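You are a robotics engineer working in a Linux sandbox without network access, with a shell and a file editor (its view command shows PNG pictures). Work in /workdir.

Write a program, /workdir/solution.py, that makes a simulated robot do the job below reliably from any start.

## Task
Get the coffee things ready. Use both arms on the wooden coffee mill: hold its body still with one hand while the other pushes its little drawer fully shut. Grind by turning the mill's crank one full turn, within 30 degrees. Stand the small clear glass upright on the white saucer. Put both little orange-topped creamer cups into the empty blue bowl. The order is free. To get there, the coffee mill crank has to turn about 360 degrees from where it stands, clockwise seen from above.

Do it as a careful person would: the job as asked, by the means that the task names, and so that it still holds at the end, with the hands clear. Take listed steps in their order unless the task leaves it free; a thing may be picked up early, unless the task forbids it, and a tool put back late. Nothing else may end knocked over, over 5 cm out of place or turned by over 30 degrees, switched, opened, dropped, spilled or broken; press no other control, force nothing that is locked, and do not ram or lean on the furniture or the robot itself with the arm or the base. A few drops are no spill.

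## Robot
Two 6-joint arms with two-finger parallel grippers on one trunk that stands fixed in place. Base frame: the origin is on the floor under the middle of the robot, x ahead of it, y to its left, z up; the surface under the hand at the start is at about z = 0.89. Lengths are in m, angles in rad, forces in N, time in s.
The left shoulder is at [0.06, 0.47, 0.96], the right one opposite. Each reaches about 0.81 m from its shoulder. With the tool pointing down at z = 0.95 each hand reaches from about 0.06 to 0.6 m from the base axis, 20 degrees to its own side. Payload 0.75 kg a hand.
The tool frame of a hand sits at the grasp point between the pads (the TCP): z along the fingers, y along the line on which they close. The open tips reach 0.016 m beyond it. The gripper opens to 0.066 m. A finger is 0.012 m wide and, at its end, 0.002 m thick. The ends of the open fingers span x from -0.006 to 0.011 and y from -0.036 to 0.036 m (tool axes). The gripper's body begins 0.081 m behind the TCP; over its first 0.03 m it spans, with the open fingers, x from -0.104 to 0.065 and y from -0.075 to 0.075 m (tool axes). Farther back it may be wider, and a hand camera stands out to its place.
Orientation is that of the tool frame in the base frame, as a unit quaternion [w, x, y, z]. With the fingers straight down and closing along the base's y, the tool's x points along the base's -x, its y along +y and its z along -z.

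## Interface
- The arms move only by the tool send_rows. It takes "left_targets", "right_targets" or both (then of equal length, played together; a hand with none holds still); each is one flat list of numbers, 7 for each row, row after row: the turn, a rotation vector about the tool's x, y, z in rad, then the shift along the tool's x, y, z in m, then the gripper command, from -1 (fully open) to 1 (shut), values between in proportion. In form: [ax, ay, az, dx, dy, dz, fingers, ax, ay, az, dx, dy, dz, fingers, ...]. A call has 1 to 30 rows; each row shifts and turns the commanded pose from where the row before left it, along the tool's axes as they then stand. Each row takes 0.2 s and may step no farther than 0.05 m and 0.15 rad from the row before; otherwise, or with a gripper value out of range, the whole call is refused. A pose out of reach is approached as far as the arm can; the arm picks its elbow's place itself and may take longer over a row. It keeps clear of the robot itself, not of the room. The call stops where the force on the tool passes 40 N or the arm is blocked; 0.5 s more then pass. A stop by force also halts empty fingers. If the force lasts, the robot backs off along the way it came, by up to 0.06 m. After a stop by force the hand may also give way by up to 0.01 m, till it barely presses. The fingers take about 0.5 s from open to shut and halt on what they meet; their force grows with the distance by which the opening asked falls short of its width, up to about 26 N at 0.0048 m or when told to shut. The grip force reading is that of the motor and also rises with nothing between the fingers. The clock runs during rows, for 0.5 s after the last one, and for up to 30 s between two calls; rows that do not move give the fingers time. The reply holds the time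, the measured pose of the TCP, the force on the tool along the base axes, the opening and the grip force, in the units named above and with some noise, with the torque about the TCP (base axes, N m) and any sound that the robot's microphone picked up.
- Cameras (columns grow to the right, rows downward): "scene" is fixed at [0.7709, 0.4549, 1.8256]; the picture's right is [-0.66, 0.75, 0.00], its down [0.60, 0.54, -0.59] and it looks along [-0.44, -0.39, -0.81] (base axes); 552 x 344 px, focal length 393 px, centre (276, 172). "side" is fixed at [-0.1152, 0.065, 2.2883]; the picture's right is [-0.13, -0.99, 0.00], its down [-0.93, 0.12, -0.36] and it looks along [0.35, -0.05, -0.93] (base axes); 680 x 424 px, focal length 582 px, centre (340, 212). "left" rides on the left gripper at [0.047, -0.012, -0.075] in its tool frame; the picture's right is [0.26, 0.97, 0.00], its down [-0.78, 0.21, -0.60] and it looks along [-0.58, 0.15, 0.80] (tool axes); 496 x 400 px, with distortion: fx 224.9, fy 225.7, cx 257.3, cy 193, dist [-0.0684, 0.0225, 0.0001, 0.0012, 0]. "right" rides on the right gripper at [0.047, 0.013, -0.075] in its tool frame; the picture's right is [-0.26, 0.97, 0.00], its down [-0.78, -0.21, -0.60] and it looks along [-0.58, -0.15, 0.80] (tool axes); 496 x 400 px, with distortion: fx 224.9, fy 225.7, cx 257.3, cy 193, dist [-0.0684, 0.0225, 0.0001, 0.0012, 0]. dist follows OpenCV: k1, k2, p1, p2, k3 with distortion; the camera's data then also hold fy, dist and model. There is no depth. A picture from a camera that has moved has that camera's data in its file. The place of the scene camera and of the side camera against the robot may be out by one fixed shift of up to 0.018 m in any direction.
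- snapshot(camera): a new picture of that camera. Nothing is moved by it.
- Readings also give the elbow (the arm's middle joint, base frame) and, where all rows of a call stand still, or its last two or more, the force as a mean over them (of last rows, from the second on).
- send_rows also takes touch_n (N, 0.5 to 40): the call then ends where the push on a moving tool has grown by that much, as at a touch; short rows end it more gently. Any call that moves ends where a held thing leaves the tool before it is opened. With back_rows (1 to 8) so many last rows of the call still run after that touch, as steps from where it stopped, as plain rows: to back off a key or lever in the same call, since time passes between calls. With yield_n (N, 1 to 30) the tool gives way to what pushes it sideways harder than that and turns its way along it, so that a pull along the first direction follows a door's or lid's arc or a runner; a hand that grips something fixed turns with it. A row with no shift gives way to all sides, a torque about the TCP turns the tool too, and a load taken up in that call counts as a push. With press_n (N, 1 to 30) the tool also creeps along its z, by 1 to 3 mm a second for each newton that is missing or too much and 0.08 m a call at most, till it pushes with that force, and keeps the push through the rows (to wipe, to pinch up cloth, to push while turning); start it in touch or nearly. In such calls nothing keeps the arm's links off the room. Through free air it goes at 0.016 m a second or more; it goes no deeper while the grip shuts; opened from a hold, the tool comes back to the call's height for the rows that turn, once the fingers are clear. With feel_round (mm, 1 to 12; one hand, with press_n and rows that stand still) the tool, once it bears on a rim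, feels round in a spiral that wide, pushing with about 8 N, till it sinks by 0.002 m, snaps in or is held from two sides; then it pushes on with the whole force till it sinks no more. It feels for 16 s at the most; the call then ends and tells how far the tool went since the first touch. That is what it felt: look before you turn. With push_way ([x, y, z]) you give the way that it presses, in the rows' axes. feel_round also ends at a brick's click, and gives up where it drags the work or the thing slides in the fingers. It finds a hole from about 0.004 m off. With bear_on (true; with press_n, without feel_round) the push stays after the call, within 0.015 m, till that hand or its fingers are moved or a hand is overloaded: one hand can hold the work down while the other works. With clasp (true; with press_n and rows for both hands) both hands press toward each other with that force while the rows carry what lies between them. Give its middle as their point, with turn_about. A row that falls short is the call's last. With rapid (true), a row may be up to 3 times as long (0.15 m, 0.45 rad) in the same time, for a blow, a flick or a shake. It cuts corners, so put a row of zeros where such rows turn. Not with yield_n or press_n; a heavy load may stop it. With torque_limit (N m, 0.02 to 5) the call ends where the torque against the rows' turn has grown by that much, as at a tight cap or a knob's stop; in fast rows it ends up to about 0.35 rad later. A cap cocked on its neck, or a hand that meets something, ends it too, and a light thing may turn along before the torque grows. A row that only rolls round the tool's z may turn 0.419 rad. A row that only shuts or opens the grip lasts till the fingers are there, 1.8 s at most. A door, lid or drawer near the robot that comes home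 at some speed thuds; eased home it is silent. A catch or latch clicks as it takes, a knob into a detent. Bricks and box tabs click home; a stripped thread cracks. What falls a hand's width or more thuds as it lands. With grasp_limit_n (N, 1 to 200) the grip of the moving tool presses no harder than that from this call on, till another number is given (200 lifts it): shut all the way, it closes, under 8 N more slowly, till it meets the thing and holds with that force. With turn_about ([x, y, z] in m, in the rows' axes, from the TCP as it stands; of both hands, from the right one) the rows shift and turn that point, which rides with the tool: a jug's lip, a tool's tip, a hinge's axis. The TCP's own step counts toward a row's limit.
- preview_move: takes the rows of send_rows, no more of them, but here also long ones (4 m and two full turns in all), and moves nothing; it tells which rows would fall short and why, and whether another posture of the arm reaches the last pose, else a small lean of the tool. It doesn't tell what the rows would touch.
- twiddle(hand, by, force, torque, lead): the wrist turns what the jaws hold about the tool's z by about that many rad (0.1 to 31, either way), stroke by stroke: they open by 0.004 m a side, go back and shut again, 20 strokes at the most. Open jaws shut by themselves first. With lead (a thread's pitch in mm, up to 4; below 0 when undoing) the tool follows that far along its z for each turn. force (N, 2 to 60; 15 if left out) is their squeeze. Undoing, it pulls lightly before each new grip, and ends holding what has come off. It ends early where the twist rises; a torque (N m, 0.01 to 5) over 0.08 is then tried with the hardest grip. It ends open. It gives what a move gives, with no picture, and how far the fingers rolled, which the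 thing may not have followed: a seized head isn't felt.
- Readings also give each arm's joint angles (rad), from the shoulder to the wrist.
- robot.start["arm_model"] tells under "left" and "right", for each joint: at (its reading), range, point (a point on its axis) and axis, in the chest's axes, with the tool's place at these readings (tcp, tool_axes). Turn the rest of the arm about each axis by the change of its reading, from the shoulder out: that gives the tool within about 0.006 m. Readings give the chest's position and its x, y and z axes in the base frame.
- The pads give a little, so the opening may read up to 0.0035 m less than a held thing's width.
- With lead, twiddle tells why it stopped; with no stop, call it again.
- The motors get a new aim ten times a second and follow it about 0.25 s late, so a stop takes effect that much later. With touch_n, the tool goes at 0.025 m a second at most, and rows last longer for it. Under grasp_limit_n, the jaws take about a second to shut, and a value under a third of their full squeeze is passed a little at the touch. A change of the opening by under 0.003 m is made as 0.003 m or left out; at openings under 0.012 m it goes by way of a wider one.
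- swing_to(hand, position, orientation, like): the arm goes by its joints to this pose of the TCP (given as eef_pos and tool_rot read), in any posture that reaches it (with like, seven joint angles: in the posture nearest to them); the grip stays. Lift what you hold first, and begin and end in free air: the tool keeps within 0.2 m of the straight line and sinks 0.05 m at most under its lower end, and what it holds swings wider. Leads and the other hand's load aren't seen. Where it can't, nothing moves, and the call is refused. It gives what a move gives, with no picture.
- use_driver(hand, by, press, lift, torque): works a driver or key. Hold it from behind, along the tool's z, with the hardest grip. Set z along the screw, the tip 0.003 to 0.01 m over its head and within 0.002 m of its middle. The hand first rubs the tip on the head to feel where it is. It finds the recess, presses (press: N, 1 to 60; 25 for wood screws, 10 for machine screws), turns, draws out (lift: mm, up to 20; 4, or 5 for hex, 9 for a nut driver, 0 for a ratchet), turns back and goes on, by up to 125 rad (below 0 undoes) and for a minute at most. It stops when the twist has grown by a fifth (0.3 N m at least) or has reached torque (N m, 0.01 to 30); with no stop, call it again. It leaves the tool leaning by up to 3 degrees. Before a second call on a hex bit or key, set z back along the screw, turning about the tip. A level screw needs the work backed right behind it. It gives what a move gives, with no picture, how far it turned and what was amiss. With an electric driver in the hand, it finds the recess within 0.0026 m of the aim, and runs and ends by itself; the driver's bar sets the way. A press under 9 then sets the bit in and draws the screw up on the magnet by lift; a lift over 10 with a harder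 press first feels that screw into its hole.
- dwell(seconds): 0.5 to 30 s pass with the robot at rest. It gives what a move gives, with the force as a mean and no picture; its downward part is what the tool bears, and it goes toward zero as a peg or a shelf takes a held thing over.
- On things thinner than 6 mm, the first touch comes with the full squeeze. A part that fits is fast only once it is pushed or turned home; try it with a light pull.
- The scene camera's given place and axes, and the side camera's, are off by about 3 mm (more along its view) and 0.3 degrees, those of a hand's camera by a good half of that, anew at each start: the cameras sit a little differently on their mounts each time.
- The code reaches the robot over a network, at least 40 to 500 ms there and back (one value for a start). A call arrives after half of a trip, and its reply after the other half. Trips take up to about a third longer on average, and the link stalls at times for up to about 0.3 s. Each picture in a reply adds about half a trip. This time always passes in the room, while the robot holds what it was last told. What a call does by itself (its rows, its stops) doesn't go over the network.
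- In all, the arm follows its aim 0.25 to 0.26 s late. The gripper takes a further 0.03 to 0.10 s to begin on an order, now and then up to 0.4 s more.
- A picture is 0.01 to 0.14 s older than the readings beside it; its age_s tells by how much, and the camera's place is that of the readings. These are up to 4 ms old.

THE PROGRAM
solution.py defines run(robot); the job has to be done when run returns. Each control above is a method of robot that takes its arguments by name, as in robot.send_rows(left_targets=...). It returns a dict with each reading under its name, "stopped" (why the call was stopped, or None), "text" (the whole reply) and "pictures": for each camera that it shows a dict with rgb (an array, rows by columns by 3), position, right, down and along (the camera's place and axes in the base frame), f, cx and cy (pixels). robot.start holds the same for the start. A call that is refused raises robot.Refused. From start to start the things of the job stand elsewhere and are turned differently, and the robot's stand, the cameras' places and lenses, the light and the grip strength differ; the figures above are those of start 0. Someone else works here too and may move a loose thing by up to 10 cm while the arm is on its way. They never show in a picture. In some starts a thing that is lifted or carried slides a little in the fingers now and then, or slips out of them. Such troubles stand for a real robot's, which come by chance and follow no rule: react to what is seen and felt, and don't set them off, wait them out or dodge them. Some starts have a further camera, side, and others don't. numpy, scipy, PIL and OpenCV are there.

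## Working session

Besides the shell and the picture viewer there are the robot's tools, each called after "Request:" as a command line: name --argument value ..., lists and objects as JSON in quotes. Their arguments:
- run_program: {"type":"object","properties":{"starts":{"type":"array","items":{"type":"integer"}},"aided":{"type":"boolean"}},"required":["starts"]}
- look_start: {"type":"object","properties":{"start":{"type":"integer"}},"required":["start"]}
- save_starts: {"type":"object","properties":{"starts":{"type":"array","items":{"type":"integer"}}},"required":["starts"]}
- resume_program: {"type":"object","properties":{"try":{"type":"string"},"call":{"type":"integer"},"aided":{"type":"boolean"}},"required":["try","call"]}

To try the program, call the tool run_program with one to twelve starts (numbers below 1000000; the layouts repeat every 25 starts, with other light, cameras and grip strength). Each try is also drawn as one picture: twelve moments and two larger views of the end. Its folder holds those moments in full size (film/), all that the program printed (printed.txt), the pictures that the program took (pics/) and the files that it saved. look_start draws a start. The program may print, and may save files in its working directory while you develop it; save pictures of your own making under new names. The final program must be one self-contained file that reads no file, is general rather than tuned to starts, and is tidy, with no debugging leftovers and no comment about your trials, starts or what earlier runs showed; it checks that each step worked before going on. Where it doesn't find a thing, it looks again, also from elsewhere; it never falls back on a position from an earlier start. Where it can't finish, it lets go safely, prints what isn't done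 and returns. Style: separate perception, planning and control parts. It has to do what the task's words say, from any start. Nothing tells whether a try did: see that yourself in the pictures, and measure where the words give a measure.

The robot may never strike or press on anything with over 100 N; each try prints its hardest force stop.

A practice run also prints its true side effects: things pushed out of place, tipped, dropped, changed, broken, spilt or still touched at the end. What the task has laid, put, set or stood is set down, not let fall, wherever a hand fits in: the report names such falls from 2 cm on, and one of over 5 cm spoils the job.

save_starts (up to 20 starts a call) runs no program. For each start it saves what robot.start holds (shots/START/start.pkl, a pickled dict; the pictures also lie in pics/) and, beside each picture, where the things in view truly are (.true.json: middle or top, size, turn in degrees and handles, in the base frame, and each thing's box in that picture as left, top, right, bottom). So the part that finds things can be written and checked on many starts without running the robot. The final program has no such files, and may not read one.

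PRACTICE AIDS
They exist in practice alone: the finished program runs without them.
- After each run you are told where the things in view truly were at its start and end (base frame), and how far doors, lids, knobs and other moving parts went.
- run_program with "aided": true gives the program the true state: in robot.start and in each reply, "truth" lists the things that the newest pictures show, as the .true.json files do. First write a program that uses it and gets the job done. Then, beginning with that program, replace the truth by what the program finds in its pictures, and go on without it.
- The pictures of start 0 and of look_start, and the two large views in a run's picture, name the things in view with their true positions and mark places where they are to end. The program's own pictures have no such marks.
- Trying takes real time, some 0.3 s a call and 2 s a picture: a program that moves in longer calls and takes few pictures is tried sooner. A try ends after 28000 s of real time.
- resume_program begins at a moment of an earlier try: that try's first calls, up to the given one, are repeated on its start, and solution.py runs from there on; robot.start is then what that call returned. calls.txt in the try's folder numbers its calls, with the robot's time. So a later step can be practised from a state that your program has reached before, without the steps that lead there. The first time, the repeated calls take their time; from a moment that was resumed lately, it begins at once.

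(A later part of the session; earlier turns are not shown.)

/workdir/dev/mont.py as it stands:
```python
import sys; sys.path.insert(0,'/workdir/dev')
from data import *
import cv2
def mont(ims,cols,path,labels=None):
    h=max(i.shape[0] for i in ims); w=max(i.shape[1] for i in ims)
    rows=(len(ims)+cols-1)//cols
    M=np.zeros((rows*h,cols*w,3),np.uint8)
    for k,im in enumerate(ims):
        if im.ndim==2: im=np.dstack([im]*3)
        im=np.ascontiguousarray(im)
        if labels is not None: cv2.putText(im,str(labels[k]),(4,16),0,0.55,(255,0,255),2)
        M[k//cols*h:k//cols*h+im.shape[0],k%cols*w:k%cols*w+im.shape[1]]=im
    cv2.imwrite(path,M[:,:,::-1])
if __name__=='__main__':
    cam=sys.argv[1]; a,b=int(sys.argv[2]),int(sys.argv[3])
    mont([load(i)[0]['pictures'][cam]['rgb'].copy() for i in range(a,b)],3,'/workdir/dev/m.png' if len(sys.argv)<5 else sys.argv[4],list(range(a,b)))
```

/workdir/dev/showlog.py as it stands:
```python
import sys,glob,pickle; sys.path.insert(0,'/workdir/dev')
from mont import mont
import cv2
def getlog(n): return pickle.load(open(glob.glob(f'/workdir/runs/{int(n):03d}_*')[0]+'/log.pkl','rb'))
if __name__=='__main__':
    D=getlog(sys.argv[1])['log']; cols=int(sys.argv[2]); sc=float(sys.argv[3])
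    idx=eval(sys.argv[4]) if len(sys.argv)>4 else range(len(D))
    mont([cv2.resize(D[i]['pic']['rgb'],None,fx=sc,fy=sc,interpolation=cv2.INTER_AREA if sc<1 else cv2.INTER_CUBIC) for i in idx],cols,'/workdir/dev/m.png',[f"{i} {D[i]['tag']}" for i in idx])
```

View /workdir/start0/pics/000_scene.png

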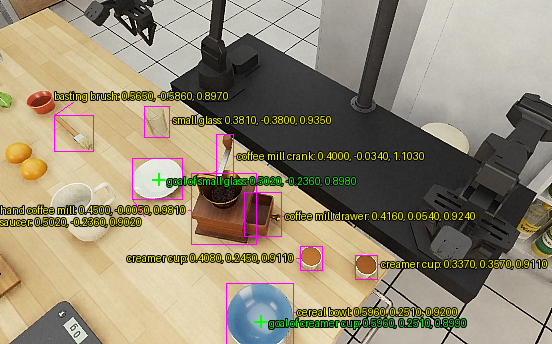

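View /workdir/start0/pics/000_side.png

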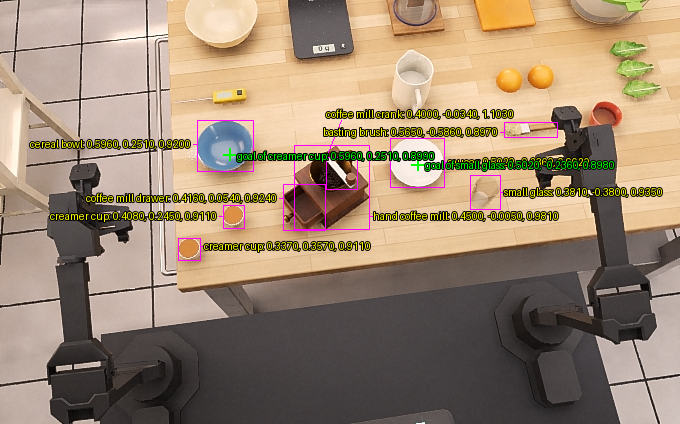

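```bash
cd /workdir; cat dev/layouts.txt; cat dev/e4.py dev/e5.py; python dev/showlog.py 4 5 0.6
```

```text
--- 0 ['scene', 'right', 'left', 'side'] [0.3004, 0.4698, 1.1583] [0.3006, -0.4699, 1.1578] [0.0001, 0.0001, 0.9599] scene [0.7709 0.4549 1.8256] 392.7 (344, 552, 3) side [-0.1152  0.065   2.2883] 582.5
    basting brush [0.565, -0.586, 0.897] [0.188, 0.03, 0.014] 90.0    
    cereal bowl [0.596, 0.251, 0.92] [0.144, 0.144, 0.059] -22.0    
    coffee mill crank [0.4, -0.034, 1.103]   [[0.385, -0.043, 1.113]] -0.0 [0.0, 0.0, -1.0] [0.0, 360.0]
    coffee mill drawer [0.416, 0.054, 0.924]   [[0.381, 0.114, 0.932]] 0.06 [-0.5, 0.87, 0.0] [0.0, 0.08]
    creamer cup [0.408, 0.245, 0.911] [0.052, 0.052, 0.042] 146.0    
    creamer cup [0.337, 0.357, 0.911] [0.052, 0.052, 0.042] -107.0    
    hand coffee mill [0.45, -0.005, 0.981] [0.14, 0.14, 0.183] -150.0    
    saucer [0.502, -0.236, 0.902] [0.14, 0.14, 0.023] -28.0    
    small glass [0.381, -0.38, 0.935] [0.06, 0.06, 0.09] 81.0    
--- 1 ['scene', 'right', 'left', 'side'] [0.3004, 0.4702, 1.158] [0.3007, -0.4703, 1.1577] [0.0001, -0.0001, 0.9601] scene [-0.0276  0.7396  2.1264] 472.6 (344, 552, 3) side [0.441  0.1787 2.0572] 572.4
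    basting brush [0.565, -0.536, 0.897] [0.188, 0.03, 0.014] 90.0    
    cereal bowl [0.566, 0.15, 0.92] [0.144, 0.144, 0.059] 144.0    
    coffee mill crank [0.4, -0.134, 1.103]   [[0.385, -0.143, 1.113]] -0.0 [0.0, 0.0, -1.0] [0.0, 360.0]
    coffee mill drawer [0.416, -0.046, 0.924]   [[0.381, 0.014, 0.932]] 0.06 [-0.5, 0.87, 0.0] [0.0, 0.08]
    coffee mill hopper [0.45, -0.105, 1.011] [0.1, 0.1, 0.051] 90.0    
    creamer cup [0.349, 0.271, 0.911] [0.052, 0.052, 0.042] -141.0    
    creamer cup [0.289, 0.098, 0.911] [0.052, 0.052, 0.042] -152.0    
    hand coffee mill [0.45, -0.105, 0.981] [0.14, 0.14, 0.183] -150.0    
    oil dish [0.565, -0.71, 0.908] [0.08, 0.08, 0.037] 90.0    
    saucer [0.516, -0.325, 0.902] [0.14, 0.14, 0.023] -93.0    
    small glass [0.318, -0.31, 0.935] [0.06, 0.06, 0.09] -58.0    
--- 2 ['scene', 'right', 'left', 'side'] [0.3001, 0.4704, 1.1581] [0.3003, -0.47, 1.1585] [-0.0, 0.0001, 0.9599] scene [0.8086 0.9857 1.7873] 472.6 (344, 552, 3) side [0.5126 0.3105 1.978 ] 436.8
    basting brush [0.565, -0.536, 0.897] [0.188, 0.03, 0.014] 90.0    
    cereal bowl [0.571, 0.199, 0.92] [0.144, 0.144, 0.059] -26.0    
    coffee mill crank [0.4, -0.048, 1.103]   [[0.385, -0.057, 1.113]] -0.0 [0.0, 0.0, -1.0] [0.0, 360.0]
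    coffee mill drawer [0.416, 0.04, 0.924]   [[0.381, 0.1, 0.932]] 0.06 [-0.5, 0.87, 0.0] [0.0, 0.08]
    creamer cup [0.546, 0.356, 0.911] [0.052, 0.052, 0.042] -108.0    
    creamer cup [0.327, 0.189, 0.911] [0.052, 0.052, 0.042] 16.0    
    hand coffee mill [0.45, -0.019, 0.981] [0.14, 0.14, 0.183] -150.0    
    oil dish [0.565, -0.71, 0.908] [0.08, 0.08, 0.037] 90.0    
    saucer [0.527, -0.291, 0.902] [0.14, 0.14, 0.023] -179.0    
    small glass [0.309, -0.189, 0.935] [0.06, 0.06, 0.09] 151.0    
--- 3 ['scene', 'right', 'left', 'side'] [0.3002, 0.4702, 1.1581] [0.3007, -0.4703, 1.158] [0.0001, 0.0, 0.9598] scene [0.6202 0.8259 1.6057] 442.1 (344, 552, 3) side [0.5712 0.1285 2.0779] 491.5
    basting brush [0.565, -0.436, 0.897] [0.188, 0.03, 0.014] 90.0    
    cereal bowl [0.757, 0.234, 0.92] [0.144, 0.144, 0.059] 171.0    
    coffee mill crank [0.506, 0.021, 1.103]   [[0.491, 0.012, 1.113]] -0.0 [0.0, 0.0, -1.0] [0.0, 360.0]
    coffee mill drawer [0.522, 0.109, 0.924]   [[0.487, 0.169, 0.932]] 0.06 [-0.5, 0.87, 0.0] [0.0, 0.08]
    creamer cup [0.536, 0.297, 0.911] [0.052, 0.052, 0.042] 1.0    
    creamer cup [0.464, 0.237, 0.911] [0.052, 0.052, 0.042] 168.0    
    hand coffee mill [0.556, 0.05, 0.981] [0.14, 0.14, 0.183] -150.0    
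    oil dish [0.565, -0.61, 0.908] [0.08, 0.08, 0.037] 90.0    
    saucer [0.56, -0.215, 0.902] [0.14, 0.14, 0.023] -162.0    
    small glass [0.345, -0.152, 0.935] [0.06, 0.06, 0.09] 170.0    
--- 4 ['scene', 'right', 'left', 'side'] [0.3001, 0.4699, 1.1585] [0.3007, -0.4702, 1.1585] [-0.0, -0.0, 0.9598] scene [0.7494 0.6469 1.6729] 414.8 (344, 552, 3) side [ 0.185  -0.0229  2.0224] 582.5
    basting brush [0.565, -0.486, 0.897] [0.188, 0.03, 0.014] 90.0    
    cereal bowl [0.601, 0.189, 0.92] [0.144, 0.144, 0.059] -163.0    
    coffee mill crank [0.4, -0.067, 1.103]   [[0.385, -0.076, 1.113]] -0.0 [0.0, 0.0, -1.0] [0.0, 360.0]
    coffee mill drawer [0.416, 0.021, 0.924]   [[0.381, 0.081, 0.932]] 0.06 [-0.5, 0.87, 0.0] [0.0, 0.08]
    creamer cup [0.426, 0.354, 0.911] [0.052, 0.052, 0.042] -39.0    
    creamer cup [0.342, 0.283, 0.911] [0.052, 0.052, 0.042] -150.0    
    hand coffee mill [0.45, -0.038, 0.981] [0.14, 0.14, 0.183] -150.0    
    oil dish [0.565, -0.66, 0.908] [0.08, 0.08, 0.037] 90.0    
    saucer [0.519, -0.232, 0.902] [0.14, 0.14, 0.023] 1.0    
    small glass [0.308, -0.35, 0.935] [0.06, 0.06, 0.09] -39.0    
--- 5 ['scene', 'right', 'left', 'side'] [0.3003, 0.4702, 1.1578] [0.3005, -0.4693, 1.1583] [0.0002, 0.0001, 0.9601] scene [1.5281 0.7427 2.0604] 472.6 (344, 552, 3) side [0.6161 0.2302 1.9821] 530.0
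    basting brush [0.565, -0.436, 0.897] [0.188, 0.03, 0.014] 90.0    
    cereal bowl [0.609, 0.257, 0.92] [0.144, 0.144, 0.059] 163.0    
    coffee mill crank [0.4, -0.061, 1.103]   [[0.385, -0.07, 1.113]] -0.0 [0.0, 0.0, -1.0] [0.0, 360.0]
    coffee mill drawer [0.416, 0.027, 0.924]   [[0.381, 0.087, 0.932]] 0.06 [-0.5, 0.87, 0.0] [0.0, 0.08]
    creamer cup [0.408, 0.315, 0.911] [0.052, 0.052, 0.042] -46.0    
    creamer cup [0.271, 0.252, 0.911] [0.052, 0.052, 0.042] -6.0    
    hand coffee mill [0.45, -0.032, 0.981] [0.14, 0.14, 0.183] -150.0    
    oil dish [0.565, -0.61, 0.908] [0.08, 0.08, 0.037] 90.0    
    saucer [0.55, -0.232, 0.902] [0.14, 0.14, 0.023] -90.0    
    small glass [0.452, -0.4, 0.935] [0.06, 0.06, 0.09] -28.0    
--- 6 ['scene', 'right', 'left', 'side'] [0.2902, 0.2039, 1.2188] [0.3007, -0.4701, 1.1581] [0.0001, -0.0002, 0.96] scene [1.1169 0.5686 1.583 ] 410.5 (344, 552, 3) side [0.3254 0.1329 2.0562] 582.5
    basting brush [0.615, -0.386, 0.897] [0.188, 0.03, 0.014] 90.0    
    cereal bowl [0.741, 0.218, 0.92] [0.144, 0.144, 0.059] 130.0    
    coffee mill crank [0.45, 0.008, 1.103]   [[0.435, -0.001, 1.113]] -0.0 [0.0, 0.0, -1.0] [0.0, 360.0]
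    coffee mill drawer [0.466, 0.096, 0.924]   [[0.431, 0.156, 0.932]] 0.06 [-0.5, 0.87, 0.0] [0.0, 0.08]
    coffee mill hopper [0.5, 0.037, 1.011] [0.1, 0.1, 0.051] 90.0    
    creamer cup [0.568, 0.369, 0.911] [0.052, 0.052, 0.042] 152.0    
    creamer cup [0.421, 0.419, 0.911] [0.052, 0.052, 0.042] 60.0    
    hand coffee mill [0.5, 0.037, 0.981] [0.14, 0.14, 0.183] -150.0    
    oil dish [0.615, -0.56, 0.908] [0.08, 0.08, 0.037] 90.0    
    saucer [0.564, -0.186, 0.902] [0.14, 0.14, 0.023] 92.0    
    small glass [0.487, -0.301, 0.935] [0.06, 0.06, 0.09] 180.0    
--- 7 ['scene', 'right', 'left', 'side'] [0.3003, 0.4704, 1.1579] [0.3005, -0.4702, 1.1583] [0.0, -0.0001, 0.9599] scene [0.1955 0.5191 1.8553] 400.1 (344, 552, 3) side [0.5247 0.0185 2.0295] 582.5
    basting brush [0.565, -0.586, 0.897] [0.188, 0.03, 0.014] 90.0    
    cereal bowl [0.628, -0.015, 0.92] [0.144, 0.144, 0.059] 15.0    
    coffee mill crank [0.352, -0.129, 1.103]   [[0.337, -0.138, 1.113]] -0.0 [0.0, 0.0, -1.0] [0.0, 360.0]
    coffee mill drawer [0.368, -0.041, 0.924]   [[0.333, 0.019, 0.932]] 0.06 [-0.5, 0.87, 0.0] [0.0, 0.08]
    coffee mill hopper [0.402, -0.1, 1.011] [0.1, 0.1, 0.051] 90.0    
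    cream jug [0.646, -0.35, 0.955] [0.1, 0.149, 0.13] -90.0 [[0.577, -0.35, 0.961]]   
    creamer cup [0.332, 0.246, 0.911] [0.052, 0.052, 0.042] 109.0    
    creamer cup [0.288, 0.104, 0.911] [0.052, 0.052, 0.042] 8.0    
    hand coffee mill [0.402, -0.1, 0.981] [0.14, 0.14, 0.183] -150.0    
    saucer [0.502, -0.3, 0.902] [0.14, 0.14, 0.023] -90.0    
    small glass [0.33, -0.38, 0.935] [0.06, 0.06, 0.09] 171.0    
--- 8 ['scene', 'right', 'left', 'side'] [0.3002, 0.4698, 1.1584] [0.3004, -0.4699, 1.1584] [-0.0, 0.0001, 0.96] scene [0.9391 0.5684 1.5661] 399.1 (344, 552, 3) side [0.1039 0.0494 1.9991] 551.4
    basting brush [0.565, -0.586, 0.897] [0.188, 0.03, 0.014] 90.0    
    cereal bowl [0.607, 0.243, 0.92] [0.144, 0.144, 0.059] -152.0    
    coffee mill crank [0.4, 0.001, 1.103]   [[0.385, -0.008, 1.113]] -0.0 [0.0, 0.0, -1.0] [0.0, 360.0]
    coffee mill drawer [0.416, 0.089, 0.924]   [[0.381, 0.149, 0.932]] 0.06 [-0.5, 0.87, 0.0] [0.0, 0.08]
    creamer cup [0.314, 0.359, 0.911] [0.052, 0.052, 0.042] 11.0    
    creamer cup [0.295, 0.268, 0.911] [0.052, 0.052, 0.042] -121.0    
    hand coffee mill [0.45, 0.03, 0.981] [0.14, 0.14, 0.183] -150.0    
    saucer [0.55, -0.17, 0.902] [0.14, 0.14, 0.023] -90.0    
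    small glass [0.42, -0.229, 0.935] [0.06, 0.06, 0.09] -157.0    
--- 9 ['scene', 'right', 'left', 'side'] [0.3002, 0.47, 1.1583] [0.3003, -0.47, 1.158] [0.0001, 0.0, 0.96] scene [0.2629 0.568  1.9034] 434.4 (344, 552, 3) side [ 0.2331 -0.092   2.0778] 582.5
    basting brush [0.615, -0.586, 0.897] [0.188, 0.03, 0.014] 90.0    
    cereal bowl [0.689, 0.128, 0.92] [0.144, 0.144, 0.059] -129.0    
    coffee mill crank [0.532, -0.129, 1.103]   [[0.517, -0.138, 1.113]] -0.0 [0.0, 0.0, -1.0] [0.0, 360.0]
    coffee mill drawer [0.548, -0.041, 0.924]   [[0.513, 0.019, 0.932]] 0.06 [-0.5, 0.87, 0.0] [0.0, 0.08]
    creamer cup [0.643, 0.271, 0.911] [0.052, 0.052, 0.042] -86.0    
    creamer cup [0.462, 0.076, 0.911] [0.052, 0.052, 0.042] -154.0    
    hand coffee mill [0.582, -0.1, 0.981] [0.14, 0.14, 0.183] -150.0    
    saucer [0.64, -0.386, 0.902] [0.14, 0.14, 0.023] 85.0    
    small glass [0.461, -0.257, 0.935] [0.06, 0.06, 0.09] -9.0    
--- 10 ['scene', 'right', 'left', 'side'] [0.3003, 0.4704, 1.1585] [0.3007, -0.4704, 1.1581] [0.0001, -0.0, 0.96] scene [0.8238 0.4259 1.8682] 370.6 (344, 552, 3) side [ 0.2904 -0.0343  2.0448] 488.7
    basting brush [0.565, -0.436, 0.897] [0.188, 0.03, 0.014] 90.0    
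    cereal bowl [0.694, 0.235, 0.92] [0.144, 0.144, 0.059] -12.0    
    coffee mill crank [0.4, -0.027, 1.103]   [[0.385, -0.036, 1.113]] -0.0 [0.0, 0.0, -1.0] [0.0, 360.0]
    coffee mill drawer [0.416, 0.061, 0.924]   [[0.381, 0.121, 0.932]] 0.06 [-0.5, 0.87, 0.0] [0.0, 0.08]
    creamer cup [0.542, 0.373, 0.911] [0.052, 0.052, 0.042] -132.0    
    creamer cup [0.376, 0.302, 0.911] [0.052, 0.052, 0.042] 132.0    
    hand coffee mill [0.45, 0.002, 0.981] [0.14, 0.14, 0.183] -150.0    
    oil dish [0.565, -0.61, 0.908] [0.08, 0.08, 0.037] 90.0    
    saucer [0.512, -0.207, 0.902] [0.14, 0.14, 0.023] -16.0    
    small glass [0.354, -0.34, 0.935] [0.06, 0.06, 0.09] 132.0    
--- 11 ['scene', 'right', 'left', 'side'] [0.3005, 0.47, 1.1578] [0.3003, -0.4697, 1.1588] [-0.0, 0.0001, 0.9601] scene [0.851  0.6869 2.1587] 472.6 (344, 552, 3) side [0.2305 0.055  2.0347] 520.2
    basting brush [0.565, -0.536, 0.897] [0.188, 0.03, 0.014] 90.0    
    cereal bowl [0.738, 0.152, 0.92] [0.144, 0.144, 0.059] -178.0    
    coffee mill crank [0.499, -0.079, 1.103]   [[0.484, -0.088, 1.113]] -0.0 [0.0, 0.0, -1.0] [0.0, 360.0]
    coffee mill drawer [0.515, 0.009, 0.924]   [[0.48, 0.069, 0.932]] 0.06 [-0.5, 0.87, 0.0] [0.0, 0.08]
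    creamer cup [0.647, 0.324, 0.911] [0.052, 0.052, 0.042] -63.0    
    creamer cup [0.405, 0.307, 0.911] [0.052, 0.052, 0.042] -29.0    
    hand coffee mill [0.549, -0.05, 0.981] [0.14, 0.14, 0.183] -150.0    
    oil dish [0.565, -0.71, 0.908] [0.08, 0.08, 0.037] 90.0    
    saucer [0.626, -0.267, 0.902] [0.14, 0.14, 0.023] 174.0    
    small glass [0.427, -0.251, 0.935] [0.06, 0.06, 0.09] 56.0    
--- 12 ['scene', 'right', 'left', 'side'] [0.3002, 0.4702, 1.1578] [0.3006, -0.4703, 1.1586] [0.0001, 0.0001, 0.96] scene [0.7141 0.5078 1.8147] 470.7 (344, 552, 3) side [0.282  0.1416 2.0257] 433.0
    basting brush [0.565, -0.636, 0.897] [0.188, 0.03, 0.014] 90.0    
    cereal bowl [0.643, 0.142, 0.92] [0.144, 0.144, 0.059] -177.0    
    coffee mill crank [0.4, -0.007, 1.103]   [[0.385, -0.016, 1.113]] -0.0 [0.0, 0.0, -1.0] [0.0, 360.0]
    coffee mill drawer [0.416, 0.081, 0.924]   [[0.381, 0.141, 0.932]] 0.06 [-0.5, 0.87, 0.0] [0.0, 0.08]
    creamer cup [0.404, 0.313, 0.911] [0.052, 0.052, 0.042] 175.0    
    creamer cup [0.307, 0.198, 0.911] [0.052, 0.052, 0.042] 36.0    
    hand coffee mill [0.45, 0.022, 0.981] [0.14, 0.14, 0.183] -150.0    
    saucer [0.55, -0.178, 0.902] [0.14, 0.14, 0.023] -90.0    
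    small glass [0.401, -0.282, 0.935] [0.06, 0.06, 0.09] -159.0    
--- 13 ['scene', 'right', 'left', 'side'] [0.3002, 0.4703, 1.1583] [0.3008, -0.47, 1.1579] [0.0, -0.0, 0.9601] scene [1.1014 0.6567 1.9116] 472.6 (344, 552, 3) side [0.346  0.1803 2.0308] 570.3
    basting brush [0.565, -0.486, 0.897] [0.188, 0.03, 0.014] 90.0    
    cereal bowl [0.57, 0.144, 0.92] [0.144, 0.144, 0.059] 101.0    
    coffee mill crank [0.4, -0.118, 1.103]   [[0.385, -0.127, 1.113]] -0.0 [0.0, 0.0, -1.0] [0.0, 360.0]
    coffee mill drawer [0.416, -0.03, 0.924]   [[0.381, 0.03, 0.932]] 0.06 [-0.5, 0.87, 0.0] [0.0, 0.08]
    coffee mill hopper [0.45, -0.089, 1.011] [0.1, 0.1, 0.051] 90.0    
    creamer cup [0.389, 0.182, 0.911] [0.052, 0.052, 0.042] 11.0    
    creamer cup [0.296, 0.169, 0.911] [0.052, 0.052, 0.042] 97.0    
    hand coffee mill [0.45, -0.089, 0.981] [0.14, 0.14, 0.183] -150.0    
    oil dish [0.565, -0.66, 0.908] [0.08, 0.08, 0.037] 90.0    
    saucer [0.498, -0.296, 0.902] [0.14, 0.14, 0.023] 5.0    
    small glass [0.285, -0.358, 0.935] [0.06, 0.06, 0.09] 56.0    
--- 14 ['scene', 'right', 'left', 'side'] [0.3002, 0.4697, 1.1585] [0.3005, -0.4702, 1.1579] [-0.0001, 0.0, 0.9601] scene [-0.0829  0.4567  1.7947] 391.3 (344, 552, 3) side [0.6697 0.1424 1.9972] 582.5
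    basting brush [0.565, -0.486, 0.897] [0.188, 0.03, 0.014] 90.0    
    cereal bowl [0.562, 0.23, 0.92] [0.144, 0.144, 0.059] 40.0    
    coffee mill crank [0.44, -0.029, 1.103]   [[0.425, -0.038, 1.113]] -0.0 [0.0, 0.0, -1.0] [0.0, 360.0]
    coffee mill drawer [0.456, 0.059, 0.924]   [[0.421, 0.119, 0.932]] 0.06 [-0.5, 0.87, 0.0] [0.0, 0.08]
    creamer cup [0.403, 0.166, 0.911] [0.052, 0.052, 0.042] -73.0    
    creamer cup [0.336, 0.315, 0.911] [0.052, 0.052, 0.042] -123.0    
    hand coffee mill [0.49, 0.0, 0.981] [0.14, 0.14, 0.183] -150.0    
    oil dish [0.565, -0.66, 0.908] [0.08, 0.08, 0.037] 90.0    
    saucer [0.556, -0.283, 0.902] [0.14, 0.14, 0.023] 3.0    
    small glass [0.437, -0.313, 0.935] [0.06, 0.06, 0.09] 94.0    
--- 15 ['scene', 'right', 'left', 'side'] [0.3002, 0.4703, 1.1578] [0.3005, -0.4699, 1.1586] [-0.0, -0.0001, 0.96] scene [0.8437 0.6253 2.173 ] 453.2 (344, 552, 3) side [0.3808 0.1237 2.0467] 454.2
    basting brush [0.615, -0.586, 0.897] [0.188, 0.03, 0.014] 90.0    
    cereal bowl [0.66, 0.318, 0.92] [0.144, 0.144, 0.059] 173.0    
    coffee mill crank [0.45, 0.03, 1.103]   [[0.435, 0.021, 1.113]] -0.0 [0.0, 0.0, -1.0] [0.0, 360.0]
    coffee mill drawer [0.466, 0.118, 0.924]   [[0.431, 0.178, 0.932]] 0.06 [-0.5, 0.87, 0.0] [0.0, 0.08]
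    creamer cup [0.531, 0.278, 0.911] [0.052, 0.052, 0.042] 112.0    
< truncated lines 172-176 >
...0234 0.418  1.8499] 445.5 (344, 552, 3) side [0.6431 0.0919 2.0066] 450.2
    basting brush [0.565, -0.536, 0.897] [0.188, 0.03, 0.014] 90.0    
    cereal bowl [0.66, 0.068, 0.92] [0.144, 0.144, 0.059] -44.0    
    coffee mill crank [0.362, -0.079, 1.103]   [[0.347, -0.088, 1.113]] -0.0 [0.0, 0.0, -1.0] [0.0, 360.0]
    coffee mill drawer [0.378, 0.009, 0.924]   [[0.343, 0.069, 0.932]] 0.06 [-0.5, 0.87, 0.0] [0.0, 0.08]
    creamer cup [0.386, 0.137, 0.911] [0.052, 0.052, 0.042] 110.0    
    creamer cup [0.29, 0.141, 0.911] [0.052, 0.052, 0.042] 70.0    
    hand coffee mill [0.412, -0.05, 0.981] [0.14, 0.14, 0.183] -150.0    
    oil dish [0.565, -0.71, 0.908] [0.08, 0.08, 0.037] 90.0    
    saucer [0.469, -0.274, 0.902] [0.14, 0.14, 0.023] -114.0    
    small glass [0.313, -0.211, 0.935] [0.06, 0.06, 0.09] -31.0    
--- 17 ['scene', 'right', 'left', 'side'] [0.3004, 0.4702, 1.1584] [0.3003, -0.4705, 1.1588] [0.0, -0.0002, 0.96] scene [0.8653 0.5514 1.7197] 424.3 (344, 552, 3) side [0.4313 0.1774 2.0331] 486.6
    basting brush [0.565, -0.536, 0.897] [0.188, 0.03, 0.014] 90.0    
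    cereal bowl [0.693, 0.081, 0.92] [0.144, 0.144, 0.059] 70.0    
    coffee mill crank [0.4, -0.041, 1.103]   [[0.385, -0.05, 1.113]] -0.0 [0.0, 0.0, -1.0] [0.0, 360.0]
    coffee mill drawer [0.416, 0.047, 0.924]   [[0.381, 0.107, 0.932]] 0.06 [-0.5, 0.87, 0.0] [0.0, 0.08]
    creamer cup [0.553, 0.281, 0.911] [0.052, 0.052, 0.042] -66.0    
    creamer cup [0.314, 0.152, 0.911] [0.052, 0.052, 0.042] -67.0    
    hand coffee mill [0.45, -0.012, 0.981] [0.14, 0.14, 0.183] -150.0    
    oil dish [0.565, -0.71, 0.908] [0.08, 0.08, 0.037] 90.0    
    saucer [0.52, -0.3, 0.902] [0.14, 0.14, 0.023] 76.0    
    small glass [0.328, -0.203, 0.935] [0.06, 0.06, 0.09] 88.0    
--- 18 ['scene', 'right', 'left', 'side'] [0.3005, 0.4701, 1.158] [0.3004, -0.4698, 1.1584] [0.0001, 0.0, 0.9601] scene [1.1363 0.4959 2.0746] 472.6 (344, 552, 3) side [0.6288 0.09   2.0311] 500.4
    cereal bowl [0.647, 0.201, 0.92] [0.144, 0.144, 0.059] -84.0    
    coffee mill crank [0.45, -0.081, 1.103]   [[0.435, -0.09, 1.113]] -0.0 [0.0, 0.0, -1.0] [0.0, 360.0]
    coffee mill drawer [0.466, 0.007, 0.924]   [[0.431, 0.067, 0.932]] 0.06 [-0.5, 0.87, 0.0] [0.0, 0.08]
    creamer cup [0.482, 0.134, 0.911] [0.052, 0.052, 0.042] -82.0    
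    creamer cup [0.403, 0.154, 0.911] [0.052, 0.052, 0.042] 139.0    
    hand coffee mill [0.5, -0.052, 0.981] [0.14, 0.14, 0.183] -150.0    
    saucer [0.568, -0.271, 0.902] [0.14, 0.14, 0.023] -83.0    
    small glass [0.401, -0.305, 0.935] [0.06, 0.06, 0.09] 0.0    
--- 19 ['scene', 'right', 'left', 'side'] [0.3003, 0.4703, 1.1586] [0.3007, -0.4704, 1.1583] [-0.0, 0.0001, 0.9599] scene [0.6179 0.5369 1.8711] 377.4 (344, 552, 3) side [0.1561 0.0929 2.0054] 582.5
    basting brush [0.615, -0.536, 0.897] [0.188, 0.03, 0.014] 90.0    
    cereal bowl [0.622, 0.245, 0.92] [0.144, 0.144, 0.059] -140.0    
    coffee mill crank [0.45, -0.011, 1.103]   [[0.435, -0.02, 1.113]] -0.0 [0.0, 0.0, -1.0] [0.0, 360.0]
    coffee mill drawer [0.466, 0.077, 0.924]   [[0.431, 0.137, 0.932]] 0.06 [-0.5, 0.87, 0.0] [0.0, 0.08]
    creamer cup [0.554, 0.4, 0.911] [0.052, 0.052, 0.042] 60.0    
    creamer cup [0.443, 0.394, 0.911] [0.052, 0.052, 0.042] -166.0    
    hand coffee mill [0.5, 0.018, 0.981] [0.14, 0.14, 0.183] -150.0    
    saucer [0.6, -0.182, 0.902] [0.14, 0.14, 0.023] -90.0    
    small glass [0.476, -0.272, 0.935] [0.06, 0.06, 0.09] 160.0    
--- 20 ['scene', 'right', 'left', 'side'] [0.3004, 0.4703, 1.1584] [0.3004, -0.4697, 1.1582] [-0.0001, -0.0, 0.9598] scene [0.555  0.5854 1.7878] 440.2 (344, 552, 3) side [ 0.2368 -0.0171  2.0306] 579.9
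    basting brush [0.565, -0.636, 0.897] [0.188, 0.03, 0.014] 90.0    
    cereal bowl [0.554, 0.226, 0.92] [0.144, 0.144, 0.059] -72.0    
    coffee mill crank [0.4, -0.003, 1.103]   [[0.385, -0.012, 1.113]] -0.0 [0.0, 0.0, -1.0] [0.0, 360.0]
    coffee mill drawer [0.416, 0.085, 0.924]   [[0.381, 0.145, 0.932]] 0.06 [-0.5, 0.87, 0.0] [0.0, 0.08]
    creamer cup [0.391, 0.321, 0.911] [0.052, 0.052, 0.042] 17.0    
    creamer cup [0.288, 0.17, 0.911] [0.052, 0.052, 0.042] -21.0    
    hand coffee mill [0.45, 0.026, 0.981] [0.14, 0.14, 0.183] -150.0    
    saucer [0.522, -0.155, 0.902] [0.14, 0.14, 0.023] -89.0    
    small glass [0.304, -0.195, 0.935] [0.06, 0.06, 0.09] 19.0    
--- 21 ['scene', 'right', 'left', 'side'] [0.3003, 0.47, 1.1581] [0.3007, -0.4698, 1.1581] [0.0, 0.0001, 0.9601] scene [1.1285 0.4687 2.1104] 472.6 (344, 552, 3) side [0.5641 0.1242 2.0447] 553.0
    basting brush [0.615, -0.586, 0.897] [0.188, 0.03, 0.014] 90.0    
    cereal bowl [0.64, 0.183, 0.92] [0.144, 0.144, 0.059] -144.0    
    coffee mill crank [0.45, -0.056, 1.103]   [[0.435, -0.065, 1.113]] -0.0 [0.0, 0.0, -1.0] [0.0, 360.0]
    coffee mill drawer [0.466, 0.032, 0.924]   [[0.431, 0.092, 0.932]] 0.06 [-0.5, 0.87, 0.0] [0.0, 0.08]
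    creamer cup [0.55, 0.34, 0.911] [0.052, 0.052, 0.042] -108.0    
    creamer cup [0.419, 0.29, 0.911] [0.052, 0.052, 0.042] 65.0    
    hand coffee mill [0.5, -0.027, 0.981] [0.14, 0.14, 0.183] -150.0    
    saucer [0.566, -0.232, 0.902] [0.14, 0.14, 0.023] 87.0    
    small glass [0.421, -0.307, 0.935] [0.06, 0.06, 0.09] -162.0    
--- 22 ['scene', 'right', 'left', 'side'] [0.3006, 0.4705, 1.1582] [0.3001, -0.4699, 1.1583] [0.0001, 0.0, 0.96] scene [1.0012 0.4854 1.7178] 379.1 (344, 552, 3) side [0.2326 0.0447 2.0428] 582.5
    basting brush [0.565, -0.436, 0.897] [0.188, 0.03, 0.014] 90.0    
    cereal bowl [0.748, 0.189, 0.92] [0.144, 0.144, 0.059] -28.0    
    coffee mill crank [0.482, 0.021, 1.103]   [[0.467, 0.012, 1.113]] -0.0 [0.0, 0.0, -1.0] [0.0, 360.0]
    coffee mill drawer [0.498, 0.109, 0.924]   [[0.463, 0.169, 0.932]] 0.06 [-0.5, 0.87, 0.0] [0.0, 0.08]
    creamer cup [0.407, 0.413, 0.911] [0.052, 0.052, 0.042] 66.0    
    creamer cup [0.305, 0.367, 0.911] [0.052, 0.052, 0.042] 85.0    
    hand coffee mill [0.532, 0.05, 0.981] [0.14, 0.14, 0.183] -150.0    
    oil dish [0.565, -0.61, 0.908] [0.08, 0.08, 0.037] 90.0    
    saucer [0.599, -0.157, 0.902] [0.14, 0.14, 0.023] -106.0    
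    small glass [0.396, -0.156, 0.935] [0.06, 0.06, 0.09] -156.0    
--- 23 ['scene', 'right', 'left', 'side'] [0.3003, 0.4698, 1.158] [0.3003, -0.4706, 1.1585] [0.0001, 0.0001, 0.96] scene [0.7258 0.5641 1.8677] 438.6 (344, 552, 3) side [0.4182 0.0439 2.0768] 493.3
    cereal bowl [0.746, 0.2, 0.92] [0.144, 0.144, 0.059] 12.0    
    coffee mill crank [0.458, -0.079, 1.103]   [[0.443, -0.088, 1.113]] -0.0 [0.0, 0.0, -1.0] [0.0, 360.0]
    coffee mill drawer [0.474, 0.009, 0.924]   [[0.439, 0.069, 0.932]] 0.06 [-0.5, 0.87, 0.0] [0.0, 0.08]
    creamer cup [0.447, 0.304, 0.911] [0.052, 0.052, 0.042] 57.0    
    creamer cup [0.459, 0.121, 0.911] [0.052, 0.052, 0.042] -172.0    
    hand coffee mill [0.508, -0.05, 0.981] [0.14, 0.14, 0.183] -150.0    
    saucer [0.608, -0.25, 0.902] [0.14, 0.14, 0.023] -90.0    
    small glass [0.495, -0.306, 0.935] [0.06, 0.06, 0.09] 90.0    
--- 24 ['scene', 'right', 'left', 'side'] [0.3003, 0.4704, 1.1583] [0.3005, -0.4703, 1.1581] [0.0001, -0.0001, 0.96] scene [0.9159 0.7936 2.0132] 472.6 (344, 552, 3) side [0.5054 0.1298 2.0468] 569.2
    basting brush [0.565, -0.536, 0.897] [0.188, 0.03, 0.014] 90.0    
    cereal bowl [0.665, 0.097, 0.92] [0.144, 0.144, 0.059] 65.0    
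    coffee mill crank [0.4, -0.023, 1.103]   [[0.385, -0.032, 1.113]] -0.0 [0.0, 0.0, -1.0] [0.0, 360.0]
    coffee mill drawer [0.416, 0.065, 0.924]   [[0.381, 0.125, 0.932]] 0.06 [-0.5, 0.87, 0.0] [0.0, 0.08]
    creamer cup [0.283, 0.367, 0.911] [0.052, 0.052, 0.042] 134.0    
    creamer cup [0.38, 0.281, 0.911] [0.052, 0.052, 0.042] 179.0    
    hand coffee mill [0.45, 0.006, 0.981] [0.14, 0.14, 0.183] -150.0    
    oil dish [0.565, -0.71, 0.908] [0.08, 0.08, 0.037] 90.0    
    saucer [0.483, -0.2, 0.902] [0.14, 0.14, 0.023] 127.0    
    small glass [0.44, -0.372, 0.935] [0.06, 0.06, 0.09] -84.0    
--- 25 ['scene', 'right', 'left', 'side'] [0.3005, 0.4697, 1.1581] [0.3007, -0.4701, 1.158] [-0.0, 0.0, 0.9598] scene [0.7437 0.71   1.5837] 405.3 (344, 552, 3) side [0.6387 0.1444 1.9984] 554.5
    basting brush [0.565, -0.586, 0.897] [0.188, 0.03, 0.014] 90.0    
    cereal bowl [0.596, 0.251, 0.92] [0.144, 0.144, 0.059] -22.0    
    coffee mill crank [0.4, -0.034, 1.103]   [[0.385, -0.043, 1.113]] -0.0 [0.0, 0.0, -1.0] [0.0, 360.0]
    coffee mill drawer [0.416, 0.054, 0.924]   [[0.381, 0.114, 0.932]] 0.06 [-0.5, 0.87, 0.0] [0.0, 0.08]
    creamer cup [0.408, 0.245, 0.911] [0.052, 0.052, 0.042] 146.0    
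    creamer cup [0.337, 0.357, 0.911] [0.052, 0.052, 0.042] -107.0    
    hand coffee mill [0.45, -0.005, 0.981] [0.14, 0.14, 0.183] -150.0    
    saucer [0.502, -0.236, 0.902] [0.14, 0.14, 0.023] -28.0    
    small glass [0.381, -0.38, 0.935] [0.06, 0.06, 0.09] 81.0    
--- 26 ['scene', 'right', 'left', 'side'] [0.3005, 0.4705, 1.158] [0.3005, -0.47, 1.1579] [-0.0001, 0.0003, 0.9601] scene [0.8809 0.368  1.8265] 469.2 (344, 552, 3) side [0.2182 0.1692 2.0533] 479.2
    basting brush [0.565, -0.536, 0.897] [0.188, 0.03, 0.014] 90.0    
    cereal bowl [0.566, 0.15, 0.92] [0.144, 0.144, 0.059] 144.0    
    coffee mill crank [0.4, -0.134, 1.103]   [[0.385, -0.143, 1.113]] -0.0 [0.0, 0.0, -1.0] [0.0, 360.0]
    coffee mill drawer [0.416, -0.046, 0.924]   [[0.381, 0.014, 0.932]] 0.06 [-0.5, 0.87, 0.0] [0.0, 0.08]
    coffee mill hopper [0.45, -0.105, 1.011] [0.1, 0.1, 0.051] 90.0    
    creamer cup [0.349, 0.271, 0.911] [0.052, 0.052, 0.042] -141.0    
    creamer cup [0.289, 0.098, 0.911] [0.052, 0.052, 0.042] -152.0    
    hand coffee mill [0.45, -0.105, 0.981] [0.14, 0.14, 0.183] -150.0    
    oil dish [0.565, -0.71, 0.908] [0.08, 0.08, 0.037] 90.0    
    saucer [0.516, -0.325, 0.902] [0.14, 0.14, 0.023] -93.0    
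    small glass [0.318, -0.31, 0.935] [0.06, 0.06, 0.09] -58.0    
--- 27 ['scene', 'right', 'left', 'side'] [0.3004, 0.4703, 1.1581] [0.3005, -0.47, 1.1585] [0.0001, -0.0001, 0.9601] scene [0.7864 0.4193 1.828 ] 363.6 (344, 552, 3) side [0.094  0.0913 1.9958] 569.1
--- 28 ['scene', 'right', 'left', 'side'] [0.3003, 0.4699, 1.1582] [0.3005, -0.4705, 1.1581] [0.0002, -0.0001, 0.9599] scene [0.3677 0.5969 1.8617] 414.3 (344, 552, 3) side [0.6532 0.1119 2.0726] 421.1
--- 29 ['scene', 'right', 'left', 'side'] [0.3001, 0.4699, 1.1585] [0.3007, -0.4703, 1.1584] [-0.0, 0.0002, 0.96] scene [0.9093 0.5314 1.6687] 422.8 (344, 552, 3) side [ 0.219  -0.0512  2.0283] 582.5
--- 30 ['scene', 'right', 'left', 'side'] [0.3005, 0.4702, 1.1579] [0.3006, -0.4694, 1.1584] [-0.0, 0.0001, 0.96] scene [0.947  0.3388 1.7495] 377.2 (344, 552, 3) side [0.2386 0.0981 2.0358] 359.5
--- 31 ['scene', 'right', 'left', 'side'] [0.3004, 0.4703, 1.158] [0.3007, -0.4699, 1.1582] [-0.0001, 0.0001, 0.9599] scene [0.5413 0.7527 1.7065] 367.4 (344, 552, 3) side [0.3028 0.0427 2.0571] 582.5
--- 32 ['scene', 'right', 'left', 'side'] [0.3002, 0.4704, 1.1581] [0.3002, -0.4704, 1.1581] [0.0001, 0.0, 0.96] scene [0.8701 0.3811 1.7955] 472.6 (344, 552, 3) side [ 0.2452 -0.0681  2.029 ] 484.2
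--- 33 ['scene', 'right', 'left', 'side'] [0.3002, 0.47, 1.1582] [0.3004, -0.4698, 1.1585] [0.0001, -0.0, 0.9598] scene [0.6902 0.5648 1.7728] 407.6 (344, 552, 3) side [ 0.076  -0.096   1.9859] 547.1
--- 34 ['scene', 'right', 'left', 'side'] [0.3002, 0.4701, 1.1582] [0.3005, -0.4701, 1.158] [0.0003, -0.0001, 0.9601] scene [0.4311 0.8005 1.7052] 438.6 (344, 552, 3) side [0.7025 0.1048 2.093 ] 555.2
--- 35 ['scene', 'right', 'left', 'side'] [0.3003, 0.4703, 1.1585] [0.3007, -0.4701, 1.1581] [0.0, -0.0001, 0.96] scene [0.7471 0.7314 1.621 ] 377.3 (344, 552, 3) side [0.1657 0.1283 2.0046] 532.7
--- 36 ['scene', 'right', 'left', 'side'] [0.3005, 0.4701, 1.1582] [0.3001, -0.4697, 1.1582] [-0.0001, -0.0, 0.96] scene [0.8057 0.659  1.7179] 387.8 (344, 552, 3) side [0.5335 0.0554 2.068 ] 453.6
--- 37 ['scene', 'right', 'left', 'side'] [0.3001, 0.4699, 1.1581] [0.3004, -0.4702, 1.1585] [0.0, 0.0001, 0.96] scene [0.6347 0.6908 1.6724] 442.1 (344, 552, 3) side [ 0.0794 -0.1583  1.9743] 582.5
--- 38 ['scene', 'right', 'left', 'side'] [0.3002, 0.4702, 1.1581] [0.3007, -0.4699, 1.1577] [0.0, -0.0001, 0.9602] scene [1.0586 0.3309 1.6104] 431.8 (344, 552, 3) side [0.2338 0.0095 2.0415] 440.3
--- 39 ['scene', 'right', 'left', 'side'] [0.3005, 0.4701, 1.1585] [0.3006, -0.4703, 1.1582] [0.0, -0.0002, 0.96] scene [0.7589 0.3917 1.8777] 417.6 (344, 552, 3) side [0.2422 0.1223 2.0392] 394.8
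def st(r,tag=''):
    T=r['truth']; f=lambda n:(thing(T,n) or [{}])[0]
    print('   >>',tag,'mill',f('hand coffee mill').get('centre'),f('hand coffee mill').get('yaw'),f('hand coffee mill').get('tilt'),'drawer',f('coffee mill drawer').get('now'),'crank',f('coffee mill crank').get('now'))
def run(robot):
    T=robot.start['truth']; L=Arm(robot,'left'); R=Arm(robot,'right')
    m=np.array(thing(T,'hand coffee mill')[0]['centre']); m[2]=0.89
    u=U(120); v=U(210)
    post=m-0.059*u+Z*0.118
    F=frame(90,50); R.grip(0.036)
    R.go(post-F[:,2]*0.1+Z*0.02,F); R.snap('pre hold')
    R.go(post-F[:,2]*0.04); R.snap('pre hold'); R.show()
    R.go(post,step=0.01); R.show('at post'); R.snap('at post')
    for k in range(4):
        R.go(R.p-Z*0.004); R.show('down')
    R.grip(0,grasp_limit_n=20); R.show('gripped'); st(R.r); R.snap('held'); R.snap('held','scene')
    F=frame(-60,50); L.grip(0.034)
    front=m+u*0.120+Z*0.042-F[:,2]*0.016
    L.go(front+u*0.06+Z*0.08,F); L.snap('pre push')
    L.go(front+u*0.02); L.snap('pre push'); L.show()
    for k in range(18):
        L.go(L.p-u*0.005); L.show('push'); st(L.r)
    R.show(); L.snap('pushed'); L.snap('pushed','scene')
    L.go(L.p+u*0.05+Z*0.04); L.snap('after'); st(L.r)
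    L.go(L.p+u*0.1+Z*0.12)
    R.grip(0.036); R.go(R.p-R.R[:,2]*0.08+Z*0.02); R.show(); st(R.snap('after','scene'))
    dump(robot)
def st(r,tag=''):
    T=r['truth']; f=lambda n:(thing(T,n) or [{}])[0]
    print('   >>',tag,'mill',f('hand coffee mill').get('centre'),f('hand coffee mill').get('yaw'),f('hand coffee mill').get('tilt'),'drawer',f('coffee mill drawer').get('now'),'crank',f('coffee mill crank').get('now'))
def run(robot):
    T=robot.start['truth']; A=Arm(robot,'right')
    m=np.array(thing(T,'hand coffee mill')[0]['centre']); m[2]=0.89
    kn=lambda a: m+0.075*U(210-a)+Z*0.228
    Fr=lambda a: frame(bearing(A.h,kn(a)),65)
    F=Fr(0); A.grip(0.05)
    A.go(kn(0)-F[:,2]*0.1+Z*0.01,F); A.snap('pre')
    A.go(kn(0)-F[:,2]*0.04,F); A.snap('pre')
    A.go(kn(0)+F[:,2]*0.003,step=0.01); A.show('at'); A.snap('at')
    A.grip(0,grasp_limit_n=10); A.show('gripped'); st(A.r); A.snap('held')
    for a in range(20,361,20):
        A.path([(kn(b)+Fr(b)[:,2]*0.003,Fr(b)) for b in (a-15,a-10,a-5,a)]); A.show(str(a)); st(A.r)
        if a%60==0: A.snap(str(a))
        if a%180==0: A.snap(str(a),'scene')
    A.grip(0.05); A.go(A.p-A.R[:,2]*0.05+Z*0.03); A.show(); st(A.snap('after'))
    dump(robot)
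```

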